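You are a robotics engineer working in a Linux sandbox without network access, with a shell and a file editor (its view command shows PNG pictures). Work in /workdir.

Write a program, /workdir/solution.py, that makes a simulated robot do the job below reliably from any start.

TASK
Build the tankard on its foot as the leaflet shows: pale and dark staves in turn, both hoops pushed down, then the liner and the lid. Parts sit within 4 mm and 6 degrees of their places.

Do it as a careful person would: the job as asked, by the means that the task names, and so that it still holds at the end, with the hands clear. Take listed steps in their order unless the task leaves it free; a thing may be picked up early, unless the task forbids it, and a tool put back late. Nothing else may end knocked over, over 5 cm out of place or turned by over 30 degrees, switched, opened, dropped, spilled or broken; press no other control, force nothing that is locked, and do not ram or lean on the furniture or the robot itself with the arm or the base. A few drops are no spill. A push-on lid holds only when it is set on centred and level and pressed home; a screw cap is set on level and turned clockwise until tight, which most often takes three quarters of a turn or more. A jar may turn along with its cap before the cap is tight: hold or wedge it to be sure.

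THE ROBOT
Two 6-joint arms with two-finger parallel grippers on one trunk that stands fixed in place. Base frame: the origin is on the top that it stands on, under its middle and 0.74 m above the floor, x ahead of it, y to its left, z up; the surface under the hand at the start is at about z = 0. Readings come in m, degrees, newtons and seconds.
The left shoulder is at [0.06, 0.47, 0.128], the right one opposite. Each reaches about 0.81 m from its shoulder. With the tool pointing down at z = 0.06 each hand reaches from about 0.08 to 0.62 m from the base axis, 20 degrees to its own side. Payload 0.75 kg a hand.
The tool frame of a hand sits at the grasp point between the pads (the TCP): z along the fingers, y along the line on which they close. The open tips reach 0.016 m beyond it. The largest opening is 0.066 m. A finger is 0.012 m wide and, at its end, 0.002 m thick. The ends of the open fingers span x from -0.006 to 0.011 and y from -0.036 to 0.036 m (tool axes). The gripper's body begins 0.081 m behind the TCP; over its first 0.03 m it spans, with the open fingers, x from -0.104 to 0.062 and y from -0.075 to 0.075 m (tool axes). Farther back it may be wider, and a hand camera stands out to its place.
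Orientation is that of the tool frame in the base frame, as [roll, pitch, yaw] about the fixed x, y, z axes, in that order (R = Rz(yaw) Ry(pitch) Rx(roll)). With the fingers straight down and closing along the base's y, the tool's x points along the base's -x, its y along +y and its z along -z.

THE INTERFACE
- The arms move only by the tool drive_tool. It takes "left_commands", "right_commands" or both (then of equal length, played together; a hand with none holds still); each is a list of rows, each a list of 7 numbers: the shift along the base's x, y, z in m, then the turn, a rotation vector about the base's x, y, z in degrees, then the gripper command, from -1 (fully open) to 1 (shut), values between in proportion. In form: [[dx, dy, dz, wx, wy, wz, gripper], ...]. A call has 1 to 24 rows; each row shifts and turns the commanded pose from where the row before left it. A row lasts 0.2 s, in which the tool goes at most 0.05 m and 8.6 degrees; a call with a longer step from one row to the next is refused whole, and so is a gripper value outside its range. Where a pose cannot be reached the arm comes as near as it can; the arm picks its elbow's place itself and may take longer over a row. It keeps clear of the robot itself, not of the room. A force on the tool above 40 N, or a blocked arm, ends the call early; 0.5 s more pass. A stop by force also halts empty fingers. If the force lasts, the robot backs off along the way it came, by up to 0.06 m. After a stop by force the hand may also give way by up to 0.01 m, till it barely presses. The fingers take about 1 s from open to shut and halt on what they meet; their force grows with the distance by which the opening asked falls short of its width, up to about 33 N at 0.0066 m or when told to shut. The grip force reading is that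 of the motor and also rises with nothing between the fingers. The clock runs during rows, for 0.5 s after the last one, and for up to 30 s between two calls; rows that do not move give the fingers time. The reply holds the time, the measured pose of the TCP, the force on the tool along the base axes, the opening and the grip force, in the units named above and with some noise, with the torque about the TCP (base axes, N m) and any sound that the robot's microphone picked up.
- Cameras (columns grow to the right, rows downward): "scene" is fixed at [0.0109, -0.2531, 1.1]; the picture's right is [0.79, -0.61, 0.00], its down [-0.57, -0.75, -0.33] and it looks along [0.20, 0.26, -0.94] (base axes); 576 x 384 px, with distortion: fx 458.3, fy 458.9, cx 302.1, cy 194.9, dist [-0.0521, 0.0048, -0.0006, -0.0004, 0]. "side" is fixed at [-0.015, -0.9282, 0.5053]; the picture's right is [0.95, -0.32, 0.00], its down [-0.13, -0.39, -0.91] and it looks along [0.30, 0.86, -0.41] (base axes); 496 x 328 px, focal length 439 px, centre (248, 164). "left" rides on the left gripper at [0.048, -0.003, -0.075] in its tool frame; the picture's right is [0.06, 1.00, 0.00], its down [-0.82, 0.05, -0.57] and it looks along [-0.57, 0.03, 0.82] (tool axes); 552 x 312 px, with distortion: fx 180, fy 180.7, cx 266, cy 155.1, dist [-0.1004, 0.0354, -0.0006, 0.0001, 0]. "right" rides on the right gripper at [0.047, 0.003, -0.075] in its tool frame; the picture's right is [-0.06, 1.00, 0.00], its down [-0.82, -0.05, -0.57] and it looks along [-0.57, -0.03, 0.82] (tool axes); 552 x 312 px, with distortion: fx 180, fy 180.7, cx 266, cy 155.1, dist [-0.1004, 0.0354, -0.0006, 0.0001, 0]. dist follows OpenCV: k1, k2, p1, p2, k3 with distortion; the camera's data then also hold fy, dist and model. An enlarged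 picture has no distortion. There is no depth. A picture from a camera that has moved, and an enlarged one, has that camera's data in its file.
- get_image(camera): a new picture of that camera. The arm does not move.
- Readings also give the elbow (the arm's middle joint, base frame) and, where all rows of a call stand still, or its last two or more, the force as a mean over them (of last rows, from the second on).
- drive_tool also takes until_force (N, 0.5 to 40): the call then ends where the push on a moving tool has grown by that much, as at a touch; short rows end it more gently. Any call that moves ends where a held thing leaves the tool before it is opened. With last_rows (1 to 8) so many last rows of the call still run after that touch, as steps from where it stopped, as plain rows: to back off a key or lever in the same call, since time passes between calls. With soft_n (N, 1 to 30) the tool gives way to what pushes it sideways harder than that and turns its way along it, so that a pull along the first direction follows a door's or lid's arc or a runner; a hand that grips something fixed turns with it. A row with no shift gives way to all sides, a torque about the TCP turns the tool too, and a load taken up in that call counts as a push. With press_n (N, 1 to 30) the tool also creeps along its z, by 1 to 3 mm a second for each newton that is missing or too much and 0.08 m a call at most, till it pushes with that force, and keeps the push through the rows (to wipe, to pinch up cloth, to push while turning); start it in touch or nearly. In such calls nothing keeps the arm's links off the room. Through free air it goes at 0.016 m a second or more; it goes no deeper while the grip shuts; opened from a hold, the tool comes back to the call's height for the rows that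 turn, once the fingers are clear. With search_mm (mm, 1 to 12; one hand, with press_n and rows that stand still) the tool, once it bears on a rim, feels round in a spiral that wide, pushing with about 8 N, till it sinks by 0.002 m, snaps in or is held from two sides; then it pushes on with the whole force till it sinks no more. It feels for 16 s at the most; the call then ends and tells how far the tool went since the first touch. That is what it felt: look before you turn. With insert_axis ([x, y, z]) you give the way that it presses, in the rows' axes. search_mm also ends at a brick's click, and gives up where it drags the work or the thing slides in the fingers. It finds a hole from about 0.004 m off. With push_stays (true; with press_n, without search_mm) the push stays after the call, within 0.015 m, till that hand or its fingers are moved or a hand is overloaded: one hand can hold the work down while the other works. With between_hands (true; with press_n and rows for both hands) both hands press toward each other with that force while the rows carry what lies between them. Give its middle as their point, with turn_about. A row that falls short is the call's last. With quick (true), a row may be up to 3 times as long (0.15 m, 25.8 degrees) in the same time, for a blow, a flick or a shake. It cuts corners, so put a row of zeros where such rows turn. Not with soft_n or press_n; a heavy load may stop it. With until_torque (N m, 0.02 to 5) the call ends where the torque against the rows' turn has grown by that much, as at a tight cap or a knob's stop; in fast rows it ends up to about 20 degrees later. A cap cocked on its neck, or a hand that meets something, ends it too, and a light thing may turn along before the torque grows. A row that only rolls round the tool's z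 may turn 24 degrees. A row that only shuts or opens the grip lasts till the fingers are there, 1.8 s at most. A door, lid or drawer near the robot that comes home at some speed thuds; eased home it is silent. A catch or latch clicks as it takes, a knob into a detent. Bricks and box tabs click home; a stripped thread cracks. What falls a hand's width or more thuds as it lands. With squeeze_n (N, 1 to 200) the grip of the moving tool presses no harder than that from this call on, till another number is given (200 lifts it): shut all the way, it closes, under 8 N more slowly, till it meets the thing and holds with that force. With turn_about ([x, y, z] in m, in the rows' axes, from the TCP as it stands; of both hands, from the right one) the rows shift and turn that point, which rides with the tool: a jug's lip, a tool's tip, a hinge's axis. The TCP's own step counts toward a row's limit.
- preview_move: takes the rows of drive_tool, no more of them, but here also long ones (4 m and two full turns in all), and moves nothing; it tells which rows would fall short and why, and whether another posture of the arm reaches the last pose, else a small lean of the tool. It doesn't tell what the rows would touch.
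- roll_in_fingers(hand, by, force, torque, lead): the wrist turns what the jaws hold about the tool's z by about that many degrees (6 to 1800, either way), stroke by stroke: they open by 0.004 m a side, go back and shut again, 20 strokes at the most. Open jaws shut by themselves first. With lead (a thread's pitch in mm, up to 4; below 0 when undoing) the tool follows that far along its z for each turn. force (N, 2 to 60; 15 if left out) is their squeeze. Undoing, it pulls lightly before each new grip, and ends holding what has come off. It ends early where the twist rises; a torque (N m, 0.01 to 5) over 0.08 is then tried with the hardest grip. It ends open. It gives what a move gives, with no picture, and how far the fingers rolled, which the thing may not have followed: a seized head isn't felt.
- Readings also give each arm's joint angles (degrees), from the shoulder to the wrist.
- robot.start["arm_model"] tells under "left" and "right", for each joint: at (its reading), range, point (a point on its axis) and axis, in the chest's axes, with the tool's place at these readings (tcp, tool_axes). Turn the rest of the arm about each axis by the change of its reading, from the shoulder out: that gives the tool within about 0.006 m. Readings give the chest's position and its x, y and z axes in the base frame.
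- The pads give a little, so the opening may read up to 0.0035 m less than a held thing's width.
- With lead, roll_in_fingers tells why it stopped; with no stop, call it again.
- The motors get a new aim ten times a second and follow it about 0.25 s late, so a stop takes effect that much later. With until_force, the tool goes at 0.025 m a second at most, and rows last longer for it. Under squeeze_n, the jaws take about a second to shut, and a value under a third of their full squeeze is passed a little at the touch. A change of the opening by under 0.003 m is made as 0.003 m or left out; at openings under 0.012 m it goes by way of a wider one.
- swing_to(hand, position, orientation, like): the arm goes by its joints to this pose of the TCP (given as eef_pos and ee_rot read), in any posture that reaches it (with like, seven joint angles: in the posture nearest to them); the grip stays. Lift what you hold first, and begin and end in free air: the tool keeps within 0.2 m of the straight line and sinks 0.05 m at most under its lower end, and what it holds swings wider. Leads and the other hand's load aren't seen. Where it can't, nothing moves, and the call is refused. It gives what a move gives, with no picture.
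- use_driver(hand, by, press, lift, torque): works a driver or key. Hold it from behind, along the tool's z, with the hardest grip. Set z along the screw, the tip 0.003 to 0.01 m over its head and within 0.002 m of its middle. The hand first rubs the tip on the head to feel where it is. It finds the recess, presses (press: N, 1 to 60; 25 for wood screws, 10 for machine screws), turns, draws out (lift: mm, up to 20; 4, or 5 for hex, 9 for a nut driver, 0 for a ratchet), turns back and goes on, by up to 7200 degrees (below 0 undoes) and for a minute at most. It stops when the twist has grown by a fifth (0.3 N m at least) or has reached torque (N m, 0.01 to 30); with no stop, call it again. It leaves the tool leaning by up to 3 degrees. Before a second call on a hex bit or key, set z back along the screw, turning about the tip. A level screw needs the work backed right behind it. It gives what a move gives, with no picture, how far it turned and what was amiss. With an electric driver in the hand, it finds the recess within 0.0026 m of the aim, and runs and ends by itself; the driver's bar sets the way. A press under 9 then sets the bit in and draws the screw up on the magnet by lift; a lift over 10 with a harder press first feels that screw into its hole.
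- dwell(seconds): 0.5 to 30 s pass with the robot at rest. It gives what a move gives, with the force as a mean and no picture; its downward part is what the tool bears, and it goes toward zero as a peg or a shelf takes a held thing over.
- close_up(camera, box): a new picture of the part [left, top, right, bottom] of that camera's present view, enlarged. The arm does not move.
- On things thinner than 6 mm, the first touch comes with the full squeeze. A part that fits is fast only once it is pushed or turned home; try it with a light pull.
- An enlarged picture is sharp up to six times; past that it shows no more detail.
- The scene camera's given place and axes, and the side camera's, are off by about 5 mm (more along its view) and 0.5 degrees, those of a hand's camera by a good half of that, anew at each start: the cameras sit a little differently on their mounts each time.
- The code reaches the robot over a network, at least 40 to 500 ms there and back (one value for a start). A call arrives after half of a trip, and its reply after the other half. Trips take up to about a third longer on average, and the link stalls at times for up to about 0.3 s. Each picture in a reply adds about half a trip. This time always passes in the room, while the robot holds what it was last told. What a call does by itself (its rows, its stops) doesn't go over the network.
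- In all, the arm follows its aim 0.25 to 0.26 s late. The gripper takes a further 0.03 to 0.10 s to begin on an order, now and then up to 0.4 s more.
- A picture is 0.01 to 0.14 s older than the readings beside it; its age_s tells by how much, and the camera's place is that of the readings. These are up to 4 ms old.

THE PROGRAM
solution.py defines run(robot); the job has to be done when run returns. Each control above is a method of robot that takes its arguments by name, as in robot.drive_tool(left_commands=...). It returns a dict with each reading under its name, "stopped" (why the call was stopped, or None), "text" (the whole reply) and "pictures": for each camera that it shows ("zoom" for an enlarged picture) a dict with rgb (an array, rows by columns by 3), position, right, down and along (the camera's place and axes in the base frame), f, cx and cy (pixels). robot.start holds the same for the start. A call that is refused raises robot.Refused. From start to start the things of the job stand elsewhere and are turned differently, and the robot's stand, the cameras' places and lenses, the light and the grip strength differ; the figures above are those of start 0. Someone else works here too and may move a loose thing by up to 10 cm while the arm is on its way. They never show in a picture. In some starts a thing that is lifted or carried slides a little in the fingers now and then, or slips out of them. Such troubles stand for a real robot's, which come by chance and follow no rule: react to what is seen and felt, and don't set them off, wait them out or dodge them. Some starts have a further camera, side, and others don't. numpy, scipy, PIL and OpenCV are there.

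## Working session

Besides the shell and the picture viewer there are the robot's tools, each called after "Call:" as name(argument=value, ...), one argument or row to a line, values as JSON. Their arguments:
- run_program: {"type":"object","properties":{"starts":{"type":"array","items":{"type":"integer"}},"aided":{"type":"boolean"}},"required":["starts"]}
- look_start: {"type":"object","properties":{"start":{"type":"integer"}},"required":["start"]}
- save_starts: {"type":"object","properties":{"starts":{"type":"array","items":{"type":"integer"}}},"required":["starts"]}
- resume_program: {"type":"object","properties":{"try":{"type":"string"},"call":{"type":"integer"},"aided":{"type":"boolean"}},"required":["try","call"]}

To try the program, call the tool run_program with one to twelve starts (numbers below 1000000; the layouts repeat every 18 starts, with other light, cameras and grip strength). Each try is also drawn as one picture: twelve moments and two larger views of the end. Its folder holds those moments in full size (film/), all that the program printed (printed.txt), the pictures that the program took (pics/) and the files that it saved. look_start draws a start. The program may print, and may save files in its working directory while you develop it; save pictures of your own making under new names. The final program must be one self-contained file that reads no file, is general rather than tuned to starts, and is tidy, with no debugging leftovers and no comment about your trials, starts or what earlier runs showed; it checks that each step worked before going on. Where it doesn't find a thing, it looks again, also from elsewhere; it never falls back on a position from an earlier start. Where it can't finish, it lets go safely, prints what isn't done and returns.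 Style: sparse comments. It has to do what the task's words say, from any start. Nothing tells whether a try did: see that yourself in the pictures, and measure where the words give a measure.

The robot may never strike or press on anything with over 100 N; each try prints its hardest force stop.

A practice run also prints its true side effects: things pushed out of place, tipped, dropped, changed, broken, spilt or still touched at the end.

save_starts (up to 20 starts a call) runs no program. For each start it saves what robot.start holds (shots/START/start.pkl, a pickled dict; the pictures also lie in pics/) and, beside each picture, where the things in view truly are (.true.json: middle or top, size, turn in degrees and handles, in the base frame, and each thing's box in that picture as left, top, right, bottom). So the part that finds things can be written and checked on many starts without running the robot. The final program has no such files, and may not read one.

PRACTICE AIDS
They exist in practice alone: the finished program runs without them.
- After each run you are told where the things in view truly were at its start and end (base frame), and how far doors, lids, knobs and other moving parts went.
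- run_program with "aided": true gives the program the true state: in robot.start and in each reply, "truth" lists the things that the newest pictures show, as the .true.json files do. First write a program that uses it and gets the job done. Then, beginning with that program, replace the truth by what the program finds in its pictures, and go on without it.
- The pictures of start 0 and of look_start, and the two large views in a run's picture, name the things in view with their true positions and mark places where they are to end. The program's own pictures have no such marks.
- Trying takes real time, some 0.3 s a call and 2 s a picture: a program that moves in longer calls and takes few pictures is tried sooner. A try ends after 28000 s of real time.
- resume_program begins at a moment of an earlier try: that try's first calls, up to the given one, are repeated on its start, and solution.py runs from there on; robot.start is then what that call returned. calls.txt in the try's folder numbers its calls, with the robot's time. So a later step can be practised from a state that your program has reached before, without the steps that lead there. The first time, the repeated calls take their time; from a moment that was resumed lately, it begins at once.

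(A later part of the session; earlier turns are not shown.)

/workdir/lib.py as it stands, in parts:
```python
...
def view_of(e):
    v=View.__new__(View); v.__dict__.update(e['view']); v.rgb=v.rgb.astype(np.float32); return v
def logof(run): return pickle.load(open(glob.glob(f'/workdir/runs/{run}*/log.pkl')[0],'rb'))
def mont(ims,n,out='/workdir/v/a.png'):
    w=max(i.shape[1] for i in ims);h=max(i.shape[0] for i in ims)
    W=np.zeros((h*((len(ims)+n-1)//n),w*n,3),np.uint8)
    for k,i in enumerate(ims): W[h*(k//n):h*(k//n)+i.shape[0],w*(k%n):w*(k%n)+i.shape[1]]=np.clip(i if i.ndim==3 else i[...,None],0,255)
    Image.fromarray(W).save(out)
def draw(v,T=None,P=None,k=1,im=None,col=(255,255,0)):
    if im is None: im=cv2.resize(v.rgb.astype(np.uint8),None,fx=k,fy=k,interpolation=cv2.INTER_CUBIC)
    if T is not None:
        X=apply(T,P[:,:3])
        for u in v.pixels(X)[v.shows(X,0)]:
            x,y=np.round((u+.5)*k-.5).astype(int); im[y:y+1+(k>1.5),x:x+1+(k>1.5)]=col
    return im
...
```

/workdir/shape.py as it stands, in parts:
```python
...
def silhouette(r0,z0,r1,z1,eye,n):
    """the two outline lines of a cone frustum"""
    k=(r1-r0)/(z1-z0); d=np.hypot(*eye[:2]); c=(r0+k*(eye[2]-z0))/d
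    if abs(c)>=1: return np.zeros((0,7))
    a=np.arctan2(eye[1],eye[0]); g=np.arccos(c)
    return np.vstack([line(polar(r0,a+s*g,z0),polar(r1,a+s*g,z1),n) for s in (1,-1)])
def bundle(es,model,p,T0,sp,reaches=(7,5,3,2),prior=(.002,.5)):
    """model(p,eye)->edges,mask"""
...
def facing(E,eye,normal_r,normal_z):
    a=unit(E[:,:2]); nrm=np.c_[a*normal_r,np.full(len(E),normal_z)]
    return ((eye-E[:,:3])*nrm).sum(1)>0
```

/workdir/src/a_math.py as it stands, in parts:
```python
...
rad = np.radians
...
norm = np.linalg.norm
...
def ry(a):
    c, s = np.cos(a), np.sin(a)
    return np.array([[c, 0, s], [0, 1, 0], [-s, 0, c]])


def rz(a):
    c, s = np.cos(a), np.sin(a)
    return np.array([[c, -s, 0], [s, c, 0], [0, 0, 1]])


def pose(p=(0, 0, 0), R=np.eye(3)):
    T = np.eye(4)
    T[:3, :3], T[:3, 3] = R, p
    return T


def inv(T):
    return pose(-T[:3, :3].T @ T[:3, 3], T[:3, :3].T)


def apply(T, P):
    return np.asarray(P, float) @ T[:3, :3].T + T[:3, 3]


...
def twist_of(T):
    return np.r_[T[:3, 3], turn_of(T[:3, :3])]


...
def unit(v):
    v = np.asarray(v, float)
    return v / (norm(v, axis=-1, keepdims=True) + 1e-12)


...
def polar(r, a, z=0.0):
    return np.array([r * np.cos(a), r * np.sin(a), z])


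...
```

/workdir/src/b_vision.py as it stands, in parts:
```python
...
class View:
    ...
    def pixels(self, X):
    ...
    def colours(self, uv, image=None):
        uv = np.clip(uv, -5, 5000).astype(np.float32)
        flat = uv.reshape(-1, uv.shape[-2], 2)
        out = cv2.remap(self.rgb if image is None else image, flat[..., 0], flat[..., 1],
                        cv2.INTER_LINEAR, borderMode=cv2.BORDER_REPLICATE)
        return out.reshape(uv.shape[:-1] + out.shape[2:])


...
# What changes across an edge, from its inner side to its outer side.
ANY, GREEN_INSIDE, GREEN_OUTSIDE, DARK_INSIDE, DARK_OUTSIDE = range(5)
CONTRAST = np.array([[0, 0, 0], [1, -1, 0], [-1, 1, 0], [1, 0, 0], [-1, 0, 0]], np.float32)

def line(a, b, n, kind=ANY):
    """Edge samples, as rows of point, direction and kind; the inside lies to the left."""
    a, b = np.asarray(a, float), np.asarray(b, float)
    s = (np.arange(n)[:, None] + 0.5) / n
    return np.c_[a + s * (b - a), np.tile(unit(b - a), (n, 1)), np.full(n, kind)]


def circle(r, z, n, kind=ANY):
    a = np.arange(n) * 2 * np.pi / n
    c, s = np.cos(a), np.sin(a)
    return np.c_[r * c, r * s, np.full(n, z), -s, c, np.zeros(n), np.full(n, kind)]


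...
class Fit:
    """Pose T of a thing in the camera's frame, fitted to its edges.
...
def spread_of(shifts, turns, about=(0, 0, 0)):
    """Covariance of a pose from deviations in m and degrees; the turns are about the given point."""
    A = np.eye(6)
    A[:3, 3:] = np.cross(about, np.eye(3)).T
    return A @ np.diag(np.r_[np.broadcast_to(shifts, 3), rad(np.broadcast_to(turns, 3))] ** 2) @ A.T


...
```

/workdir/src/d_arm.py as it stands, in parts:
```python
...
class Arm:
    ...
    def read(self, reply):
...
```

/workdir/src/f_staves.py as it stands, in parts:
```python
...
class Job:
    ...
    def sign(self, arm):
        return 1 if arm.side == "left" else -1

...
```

View /workdir/v/a.png

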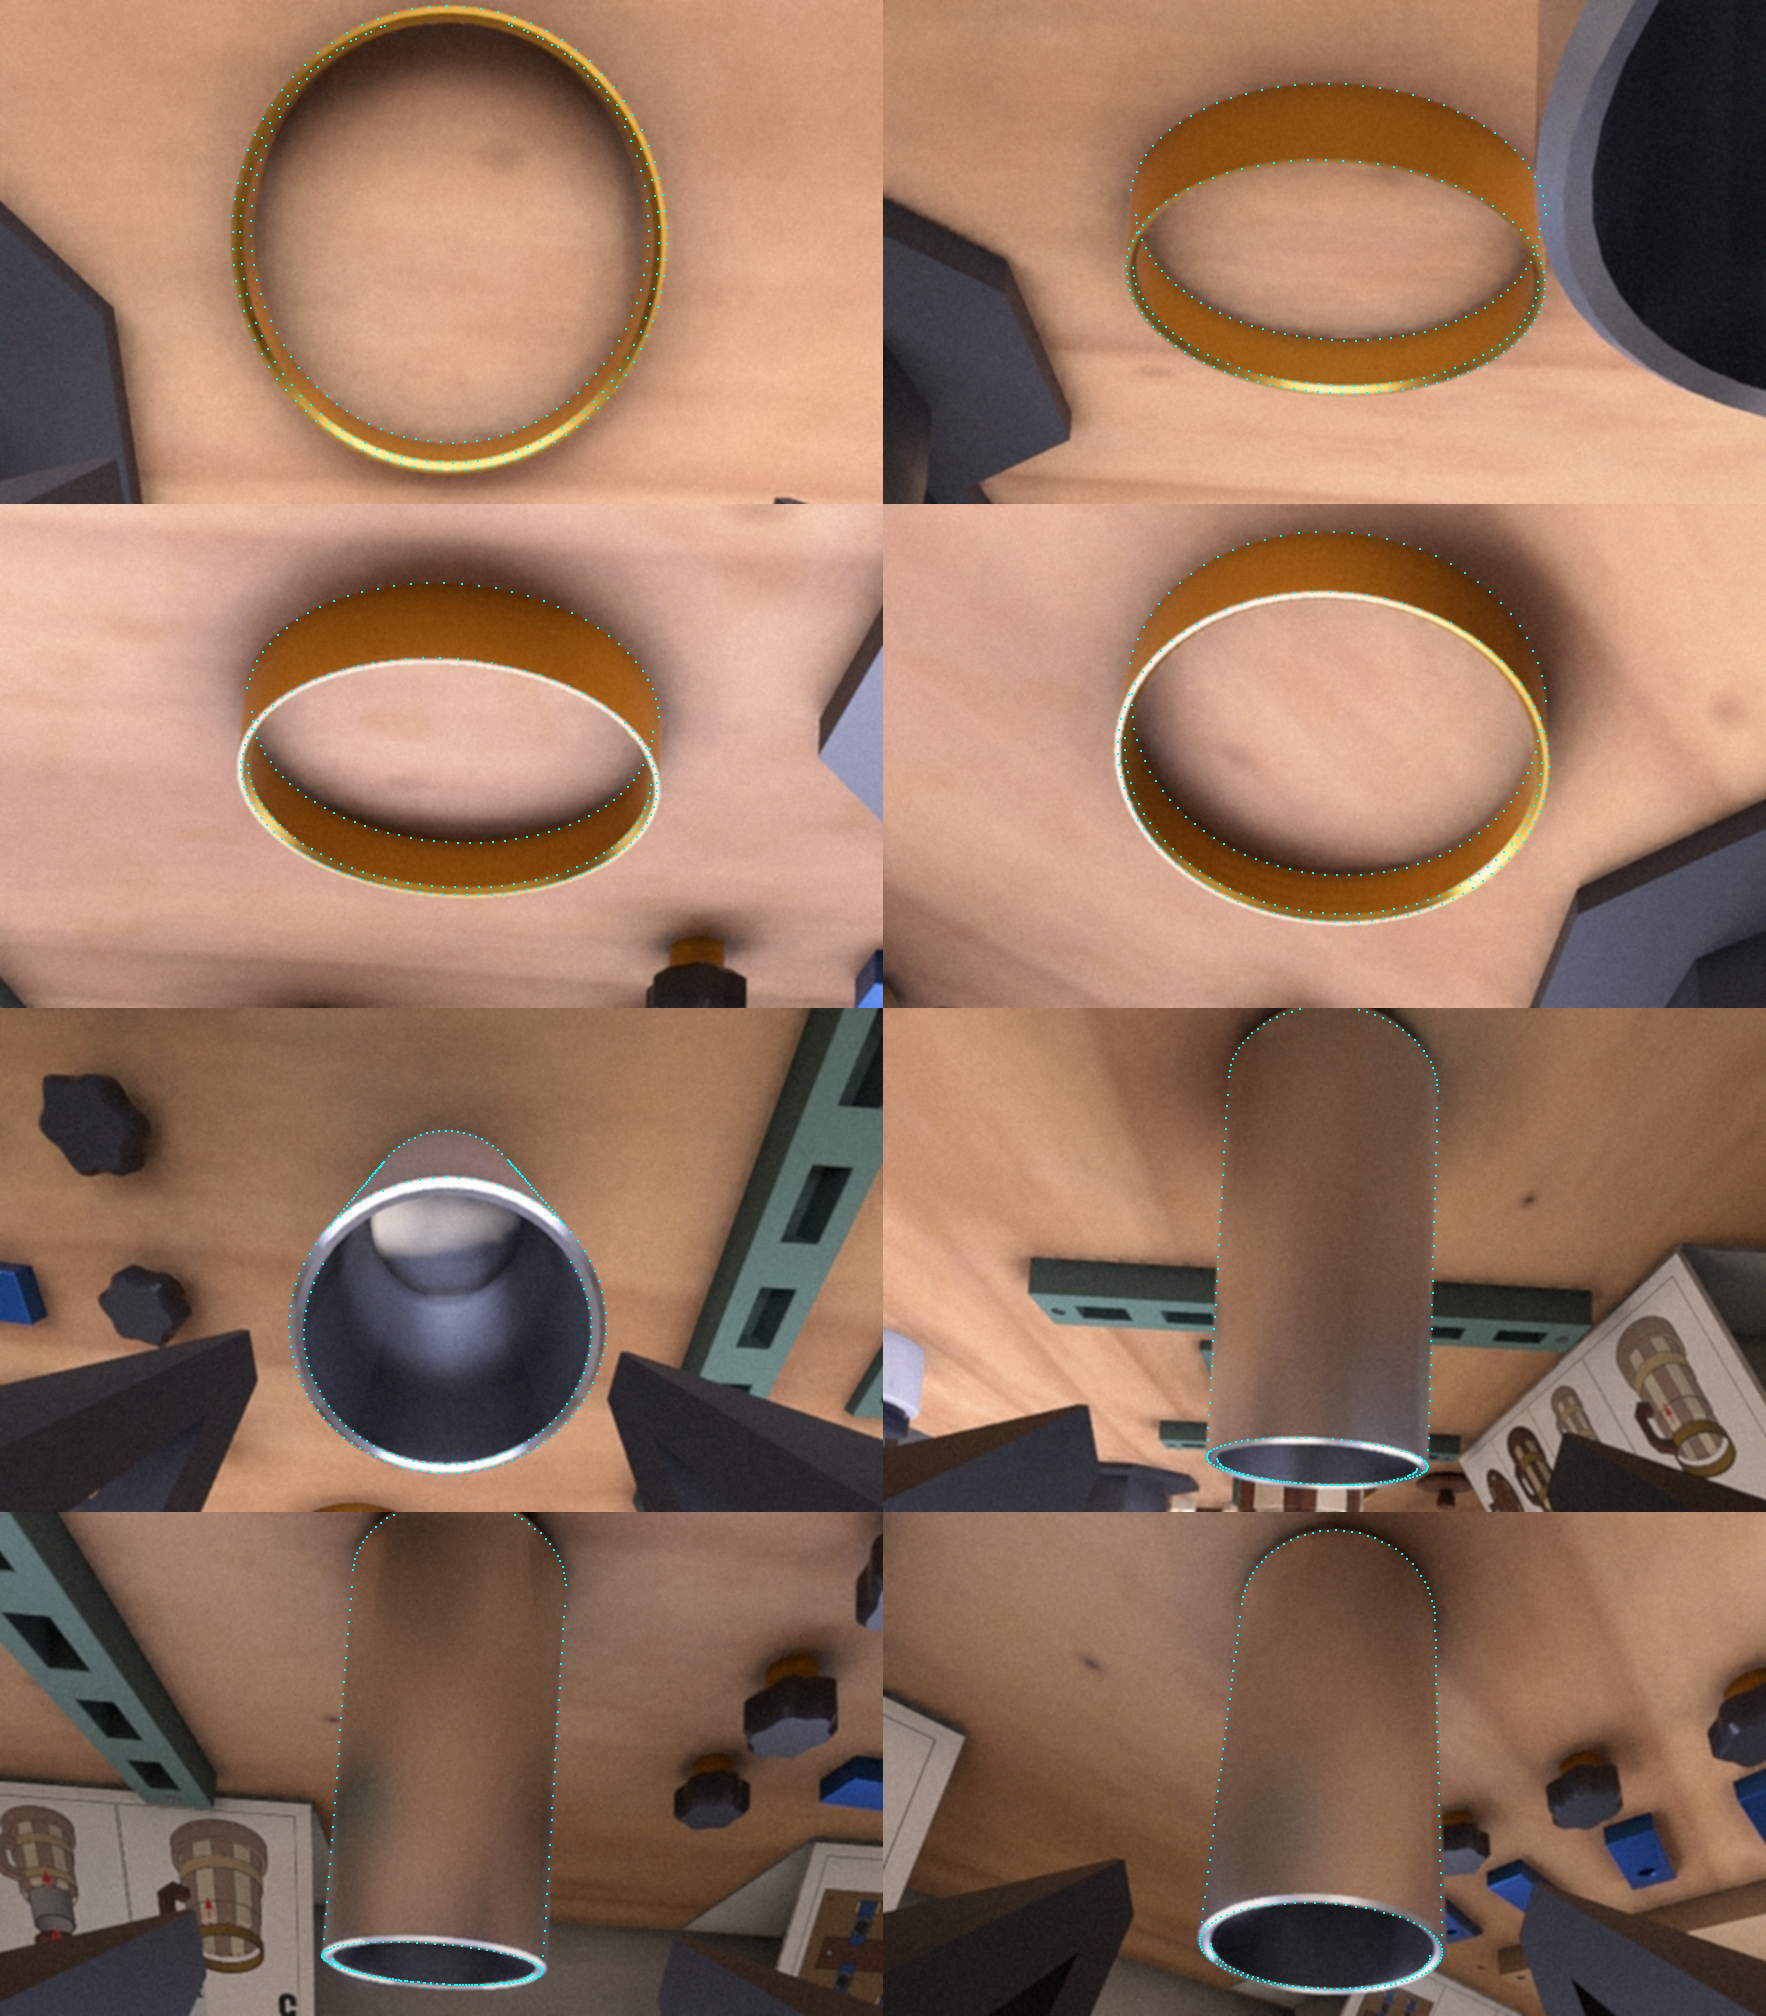

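```bash
cd /workdir; cat > t7.py <<'E'
exec(open('/workdir/shape.py').read())
L=logof('014')
def hoop(p,eye):
    R,r2,h,c=p
    top=circle(R,h-.0005,90); ch=circle(r2,h-c,90); bo=circle(R,0.0005,90); bi=circle(r2,c,90)
    E=np.vstack([top,ch,bo,bi]); one=np.ones(90,bool)
    m=np.r_[~facing(top,eye,1,0),~facing(ch,eye,-1,0),facing(bo,eye,1,0),facing(bi,eye,-1,0)]
    return E,m
R=rz(rad(-160))@ry(rad(-28))
T0=pose(np.array([0.019,-0.343,0.016])-R@[.021,0,-.019],R)
p,ims=bundle([L[8],L[10],L[11],L[12]],hoop,[.0475,.0445,.016,.001],T0,[.001,.001,.001,.0001],prior=(.001,.3))
out=[]
for i,y in ((10,.007),(9,-.007),(12,-.007),(17,-.007),(11,.007)):
    e=L[i]; v=view_of(e); T=inv(e['cam'])@T0
    z,x=np.mgrid[.025:-.065:-.0002,.03:.1:.0002]
    im=v.colours(v.pixels(apply(T,np.stack([x,0*x+y,z],-1)))); im=np.clip(im*1.5,0,255).astype(np.uint8).copy()
    im[25::50,::4]=255; im[::4,::50]=255; out.append(im); print(i,inv(T)[:3,3])
e=L[8]; v=view_of(e); T=inv(e['cam'])@T0
y,x=np.mgrid[.045:-.045:-.0002,.03:.1:.0002]
im=np.clip(v.colours(v.pixels(apply(T,np.stack([x,y,0*x+.012],-1))))*1.3,0,255).astype(np.uint8).copy(); im[25::50,::4]=255; im[::4,::50]=255; out.append(im)
for i in (13,):
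    e=L[i]; v=view_of(e); C=np.array([0.178,-0.322,0]); eye=e['cam'][:3,3]; a=np.arctan2(*(eye-C)[1::-1]); T=inv(e['cam'])@pose(C,rz(a)); print(eye-C)
mont(out,3)
E
python3 t7.py
```

```text
p [47.25 46.77 17.16  0.98] pose [-0.08  0.85  0.33 -0.34 -1.4   0.04] med 0.35009002274499523
10 [0.17 0.23 0.08]
9 [ 0.02 -0.23  0.16]
12 [ 0.17 -0.16  0.11]
17 [ 0.31 -0.18  0.01]
11 [0.25 0.07 0.07]
[-0.25  0.    0.18]
```

View /workdir/v/a.png

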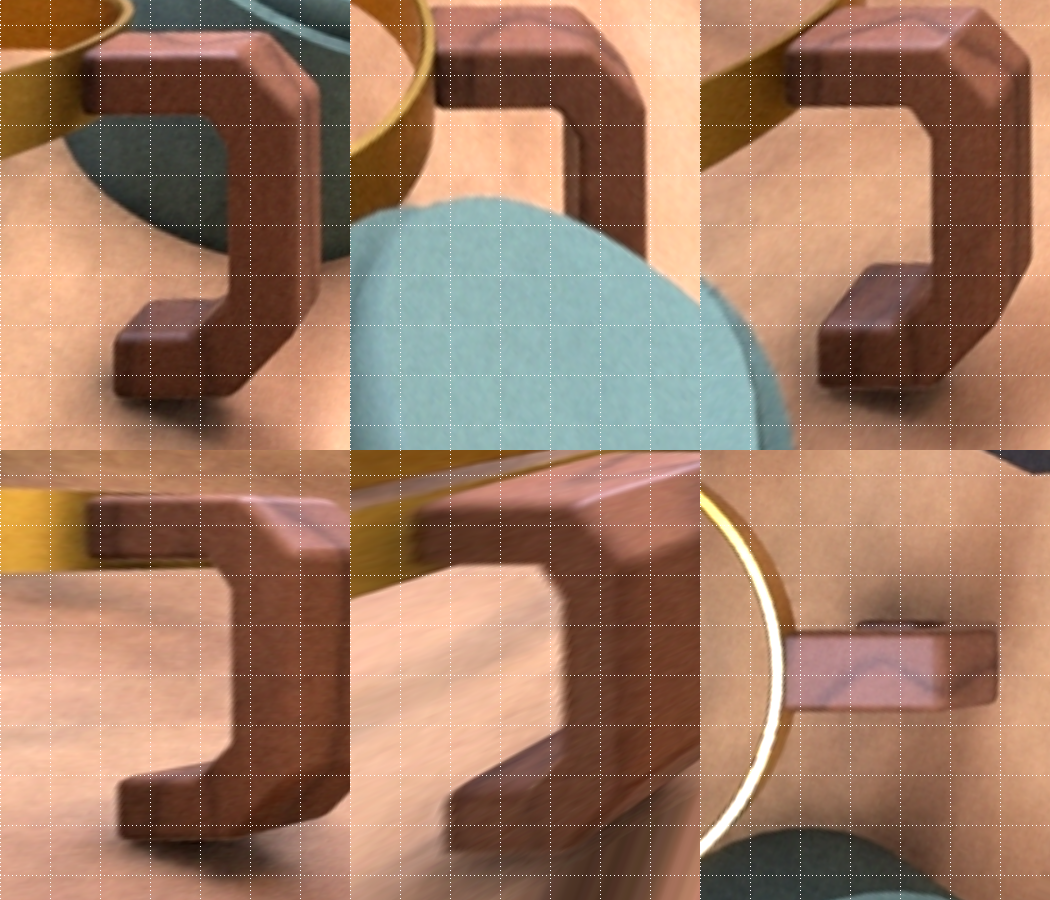

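```bash
cd /workdir; python3 - <<'E'
p='src/b_vision.py'; s=open(p).read()
s=s.replace('''ANY, GREEN_INSIDE, GREEN_OUTSIDE, DARK_INSIDE, DARK_OUTSIDE = range(5)
CONTRAST = np.array([[0, 0, 0], [1, -1, 0], [-1, 1, 0], [1, 0, 0], [-1, 0, 0]], np.float32)''','''ANY, GREEN_INSIDE, GREEN_OUTSIDE, DARK_INSIDE, DARK_OUTSIDE, BRASS_INSIDE = range(6)
CONTRAST = np.array([[0, 0, 0], [1, -1, 0], [-1, 1, 0], [1, 0, 0], [-1, 0, 0], [-0.35, -0.3, 1.2]], np.float32)''')
open(p,'w').write(s)
E
cat > src/c_shapes.py <<'E'


class Profile:
    """A counterclockwise outline in mm in the x-z plane, turned about z or, given a half width, drawn out along y."""
    CELL, LOW = 0.0005, np.array([-0.1, -0.1])

    def __init__(self, outline, kind, half=None):
        self.corners, self.kind, self.half = np.array(outline) / 1000, kind, half
        self.sides = np.roll(self.corners, -1, 0) - self.corners
        self.normals = unit(self.sides[:, ::-1] * [1, -1])
        self.raster = np.zeros((500, 500), np.uint8)
        cv2.fillPoly(self.raster, [np.round((self.corners - self.LOW) / self.CELL).astype(np.int32)], 1)
        self.raster = cv2.erode(self.raster, np.ones((3, 3), np.uint8))
        rows = []
        for (x, z), (dx, dz), before, after in zip(self.corners, self.sides, np.roll(self.normals, 1, 0), self.normals):
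            convex = before[0] * after[1] > before[1] * after[0]
            before, after = np.insert(before, 1, 0), np.insert(after, 1, 0)
            if half:
                n = int(np.hypot(dx, dz) / 0.002)
                rows += [np.r_[e, after, 0, s, 0] for s in (1, -1)
                         for e in line([x, s * half, z], [x + dx, s * half, z + dz], n, kind)]
                rows += [np.r_[e, before, after] for e in line([x, -half, z], [x, half, z], 6 * convex, kind)]
            elif convex and x > 0:
                turns = [rz(a) for a in np.linspace(0, 2 * np.pi, int(x / 0.0005), endpoint=False)]
                rows += [np.r_[R @ [x, 0, z], R[:, 1], kind, R @ before, R @ after] for R in turns]
        self.rows = np.array(rows)

    def holds(self, P):
        x = P[..., 0] if self.half else np.hypot(P[..., 0], P[..., 1])
        i, j = (np.round((v + 0.1) / self.CELL).astype(int).clip(0, 499) for v in (P[..., 2], x))
        return (self.raster[i, j] > 0) & (np.abs(P[..., 1]) < (self.half or 1) - self.CELL)

    def outline(self, eye):
        """The edges at which the surface turns away from the eye, with the body to their left."""
        first, second, sight = self.rows[:, 7:10], self.rows[:, 10:], eye - self.rows[:, :3]
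        turning = (first * sight).sum(1) * (second * sight).sum(1) < 0
        edges, outward = [self.rows[turning, :7]], [(first + second)[turning]]
        for (r, z), (dr, dz) in zip(self.corners, self.sides):
            graze = (r + dr / dz * (eye[2] - z)) / norm(eye[:2]) if dz > 0.003 and not self.half else 1
            for a in np.arctan2(eye[1], eye[0]) + np.array([1, -1]) * np.arccos(graze) if abs(graze) < 1 else ():
                edges.append(line(polar(r, a, z), polar(r + dr, a, z + dz), int(dz / 0.003), self.kind))
                outward.append(np.tile(polar(dz, a, -dr), (len(edges[-1]), 1)))
        edges = np.vstack(edges)
        edges[:, 3:6] *= np.sign((np.cross(edges[:, 3:6], eye - edges[:, :3]) * np.vstack(outward)).sum(1))[:, None]
        return edges


class Shape:
    def __init__(self, *profiles, creases=np.zeros((0, 7))):
        self.profiles, self.creases = profiles, creases
        points = np.vstack([p.rows[:, :3] for p in profiles])
        self.points = points[np.unique(np.round(points / 0.012), axis=0, return_index=True)[1]]
        self.middle = (points.min(0) + points.max(0)) / 2

    def hides(self, P, eye):
        reach = np.arange(0.003, 0.14 + np.max(norm(P - self.middle, axis=1), initial=0), 0.002)
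        rays = P[:, None] + unit(eye - P)[:, None] * reach[:, None]
        return np.any([p.holds(rays).any(1) for p in self.profiles], 0)

    def edges(self, eye):
        edges = np.vstack([p.outline(eye) for p in self.profiles] + [self.creases])
        return edges[~self.hides(edges[:, :3], eye)]


def band(inner, outer, height=16):
    return Profile([(inner, 1), (inner + 1, 0), (outer - 1, 0), (outer, 1), (outer, height - 1), (outer - 1, height),
                    (inner + 1, height), (inner, height - 1)], BRASS_INSIDE)


PLAIN = Shape(band(46.3, 49.3))
HANDLED = Shape(band(44.3, 47.3),
                Profile([(47, 3), (72, 3), (76.5, -2), (76.5, -37), (72, -42), (53.5, -42), (53.5, -53.5), (76.5, -53.5),
                         (89, -41), (89, 3), (78, 14.5), (47, 14.5)], ANY, 0.007))
LINER = Shape(Profile([(0, 0), (31, 0), (33.6, 8), (33.6, 126), (32.6, 127), (31.5, 127), (30.5, 126), (30.5, 4), (0, 4)], ANY),
              creases=circle(0.0305, 0.1262, 60))
LID = Shape(Profile([(0, 0), (27, 0), (29.5, 9), (39, 9), (39, 16), (8.5, 16), (8.5, 26), (11, 29), (11, 40), (8, 43), (0, 43)], ANY))
STAND = Shape(Profile([(0, 0), (50, 0), (50, 60), (42, 60), (42, 72), (0, 72)], GREEN_INSIDE))
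E
cat > t8.py <<'E'
exec(open('/workdir/shape.py').read())
L=logof('014')
def lid(p,eye):
    R,z0,z1,rn,rb,zb0,zb1,rt,zt=p
    a=circle(R,z1,90);b=circle(R,z0,90);c=circle(rb,zb1,40);d=circle(rt,zt,40);e=circle(rb,zb0,40);s=silhouette(rb,zb0,rb,zb1,eye,8);s2=silhouette(rn,z1+.001,rn,zb0-.005,eye,6)
    E=np.vstack([a,b,c,d,e,s,s2]); m=np.r_[np.ones(90,bool),facing(b,eye,1,0),np.ones(80,bool),facing(e,eye,1,0),np.ones(len(s)+len(s2),bool)]
    return E,m&~LID.hides(E[:,:3]+unit(eye-E[:,:3])*.004,eye)
p,ims=bundle(L[13:16],lid,[.039,.009,.016,.0085,.011,.029,.040,.008,.043],pose([0.178,-0.322,0]),[.0002]+[.002]*7+[.0002],reaches=(9,7,5,3,2))
def stand(p,eye):
    R,z0,r,z1=p
    a=circle(R,z0,90);b=circle(r,z1,90);c=circle(R,0.0003,90);s=silhouette(R,.002,R,z0-.002,eye,20)
    E=np.vstack([a,b,c,s]); m=np.r_[np.ones(180,bool),facing(c,eye,1,0),np.ones(len(s),bool)]
    return E,m&~STAND.hides(E[:,:3]+unit(eye-E[:,:3])*.004,eye)
p,i2=bundle(L[16:20],stand,[.05,.06,.042,.072],pose([-0.036,-0.262,0]),.003,reaches=(14,9,7,5,3,2))
R=rz(rad(-160))@ry(rad(-28))
T0=pose(np.array([0.019,-0.343,0.016])-R@[.021,0,-.019],R)
i3=[]
for e in L[8:13]:
    v=view_of(e); f=Fit([v],HANDLED.edges,inv(e['cam'])@T0,spread_of(.003,2),(8,5,3,2)); print(f.count,f.share,twist_of(inv(T0)@e['cam']@f.T)*[1e3,1e3,1e3,57,57,57])
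    i3.append(draw(v,f.T,HANDLED.edges(inv(f.T)[:3,3]),1.6,col=(0,255,255)))
mont([cv2.resize(i,None,fx=.7,fy=.7,interpolation=cv2.INTER_AREA) for i in [np.clip(i*1.5,0,255).astype(np.uint8) for i in ims]+i2[1:3]+i3[:4]],3)
E
python3 t8.py
```

```text
p [38.98  7.77 13.84  8.65 11.96 27.73 39.93  9.01 43.03] pose [ 0.14 -0.02  0.57 -0.04 -0.07 -0.01] med 0.1075684199796331
p [49.28 58.88 41.31 69.  ] pose [ 1.3   0.21 -1.62 -0.04  0.05  0.1 ] med 0.09063184578737438
201 0.7052631578947368 [ 0.36  0.95  0.73  0.01 -0.97  0.52]
181 0.5876623376623377 [ 0.39  0.64 -0.1   0.7  -0.39  0.28]
181 0.6198630136986302 [ 0.06  1.35 -0.29 -0.37 -0.24  0.47]
155 0.5555555555555556 [ 0.31  1.23  0.21  0.16 -0.25 -0.36]
200 0.6644518272425249 [-0.09  0.76  0.49  0.46 -0.21 -0.39]
```

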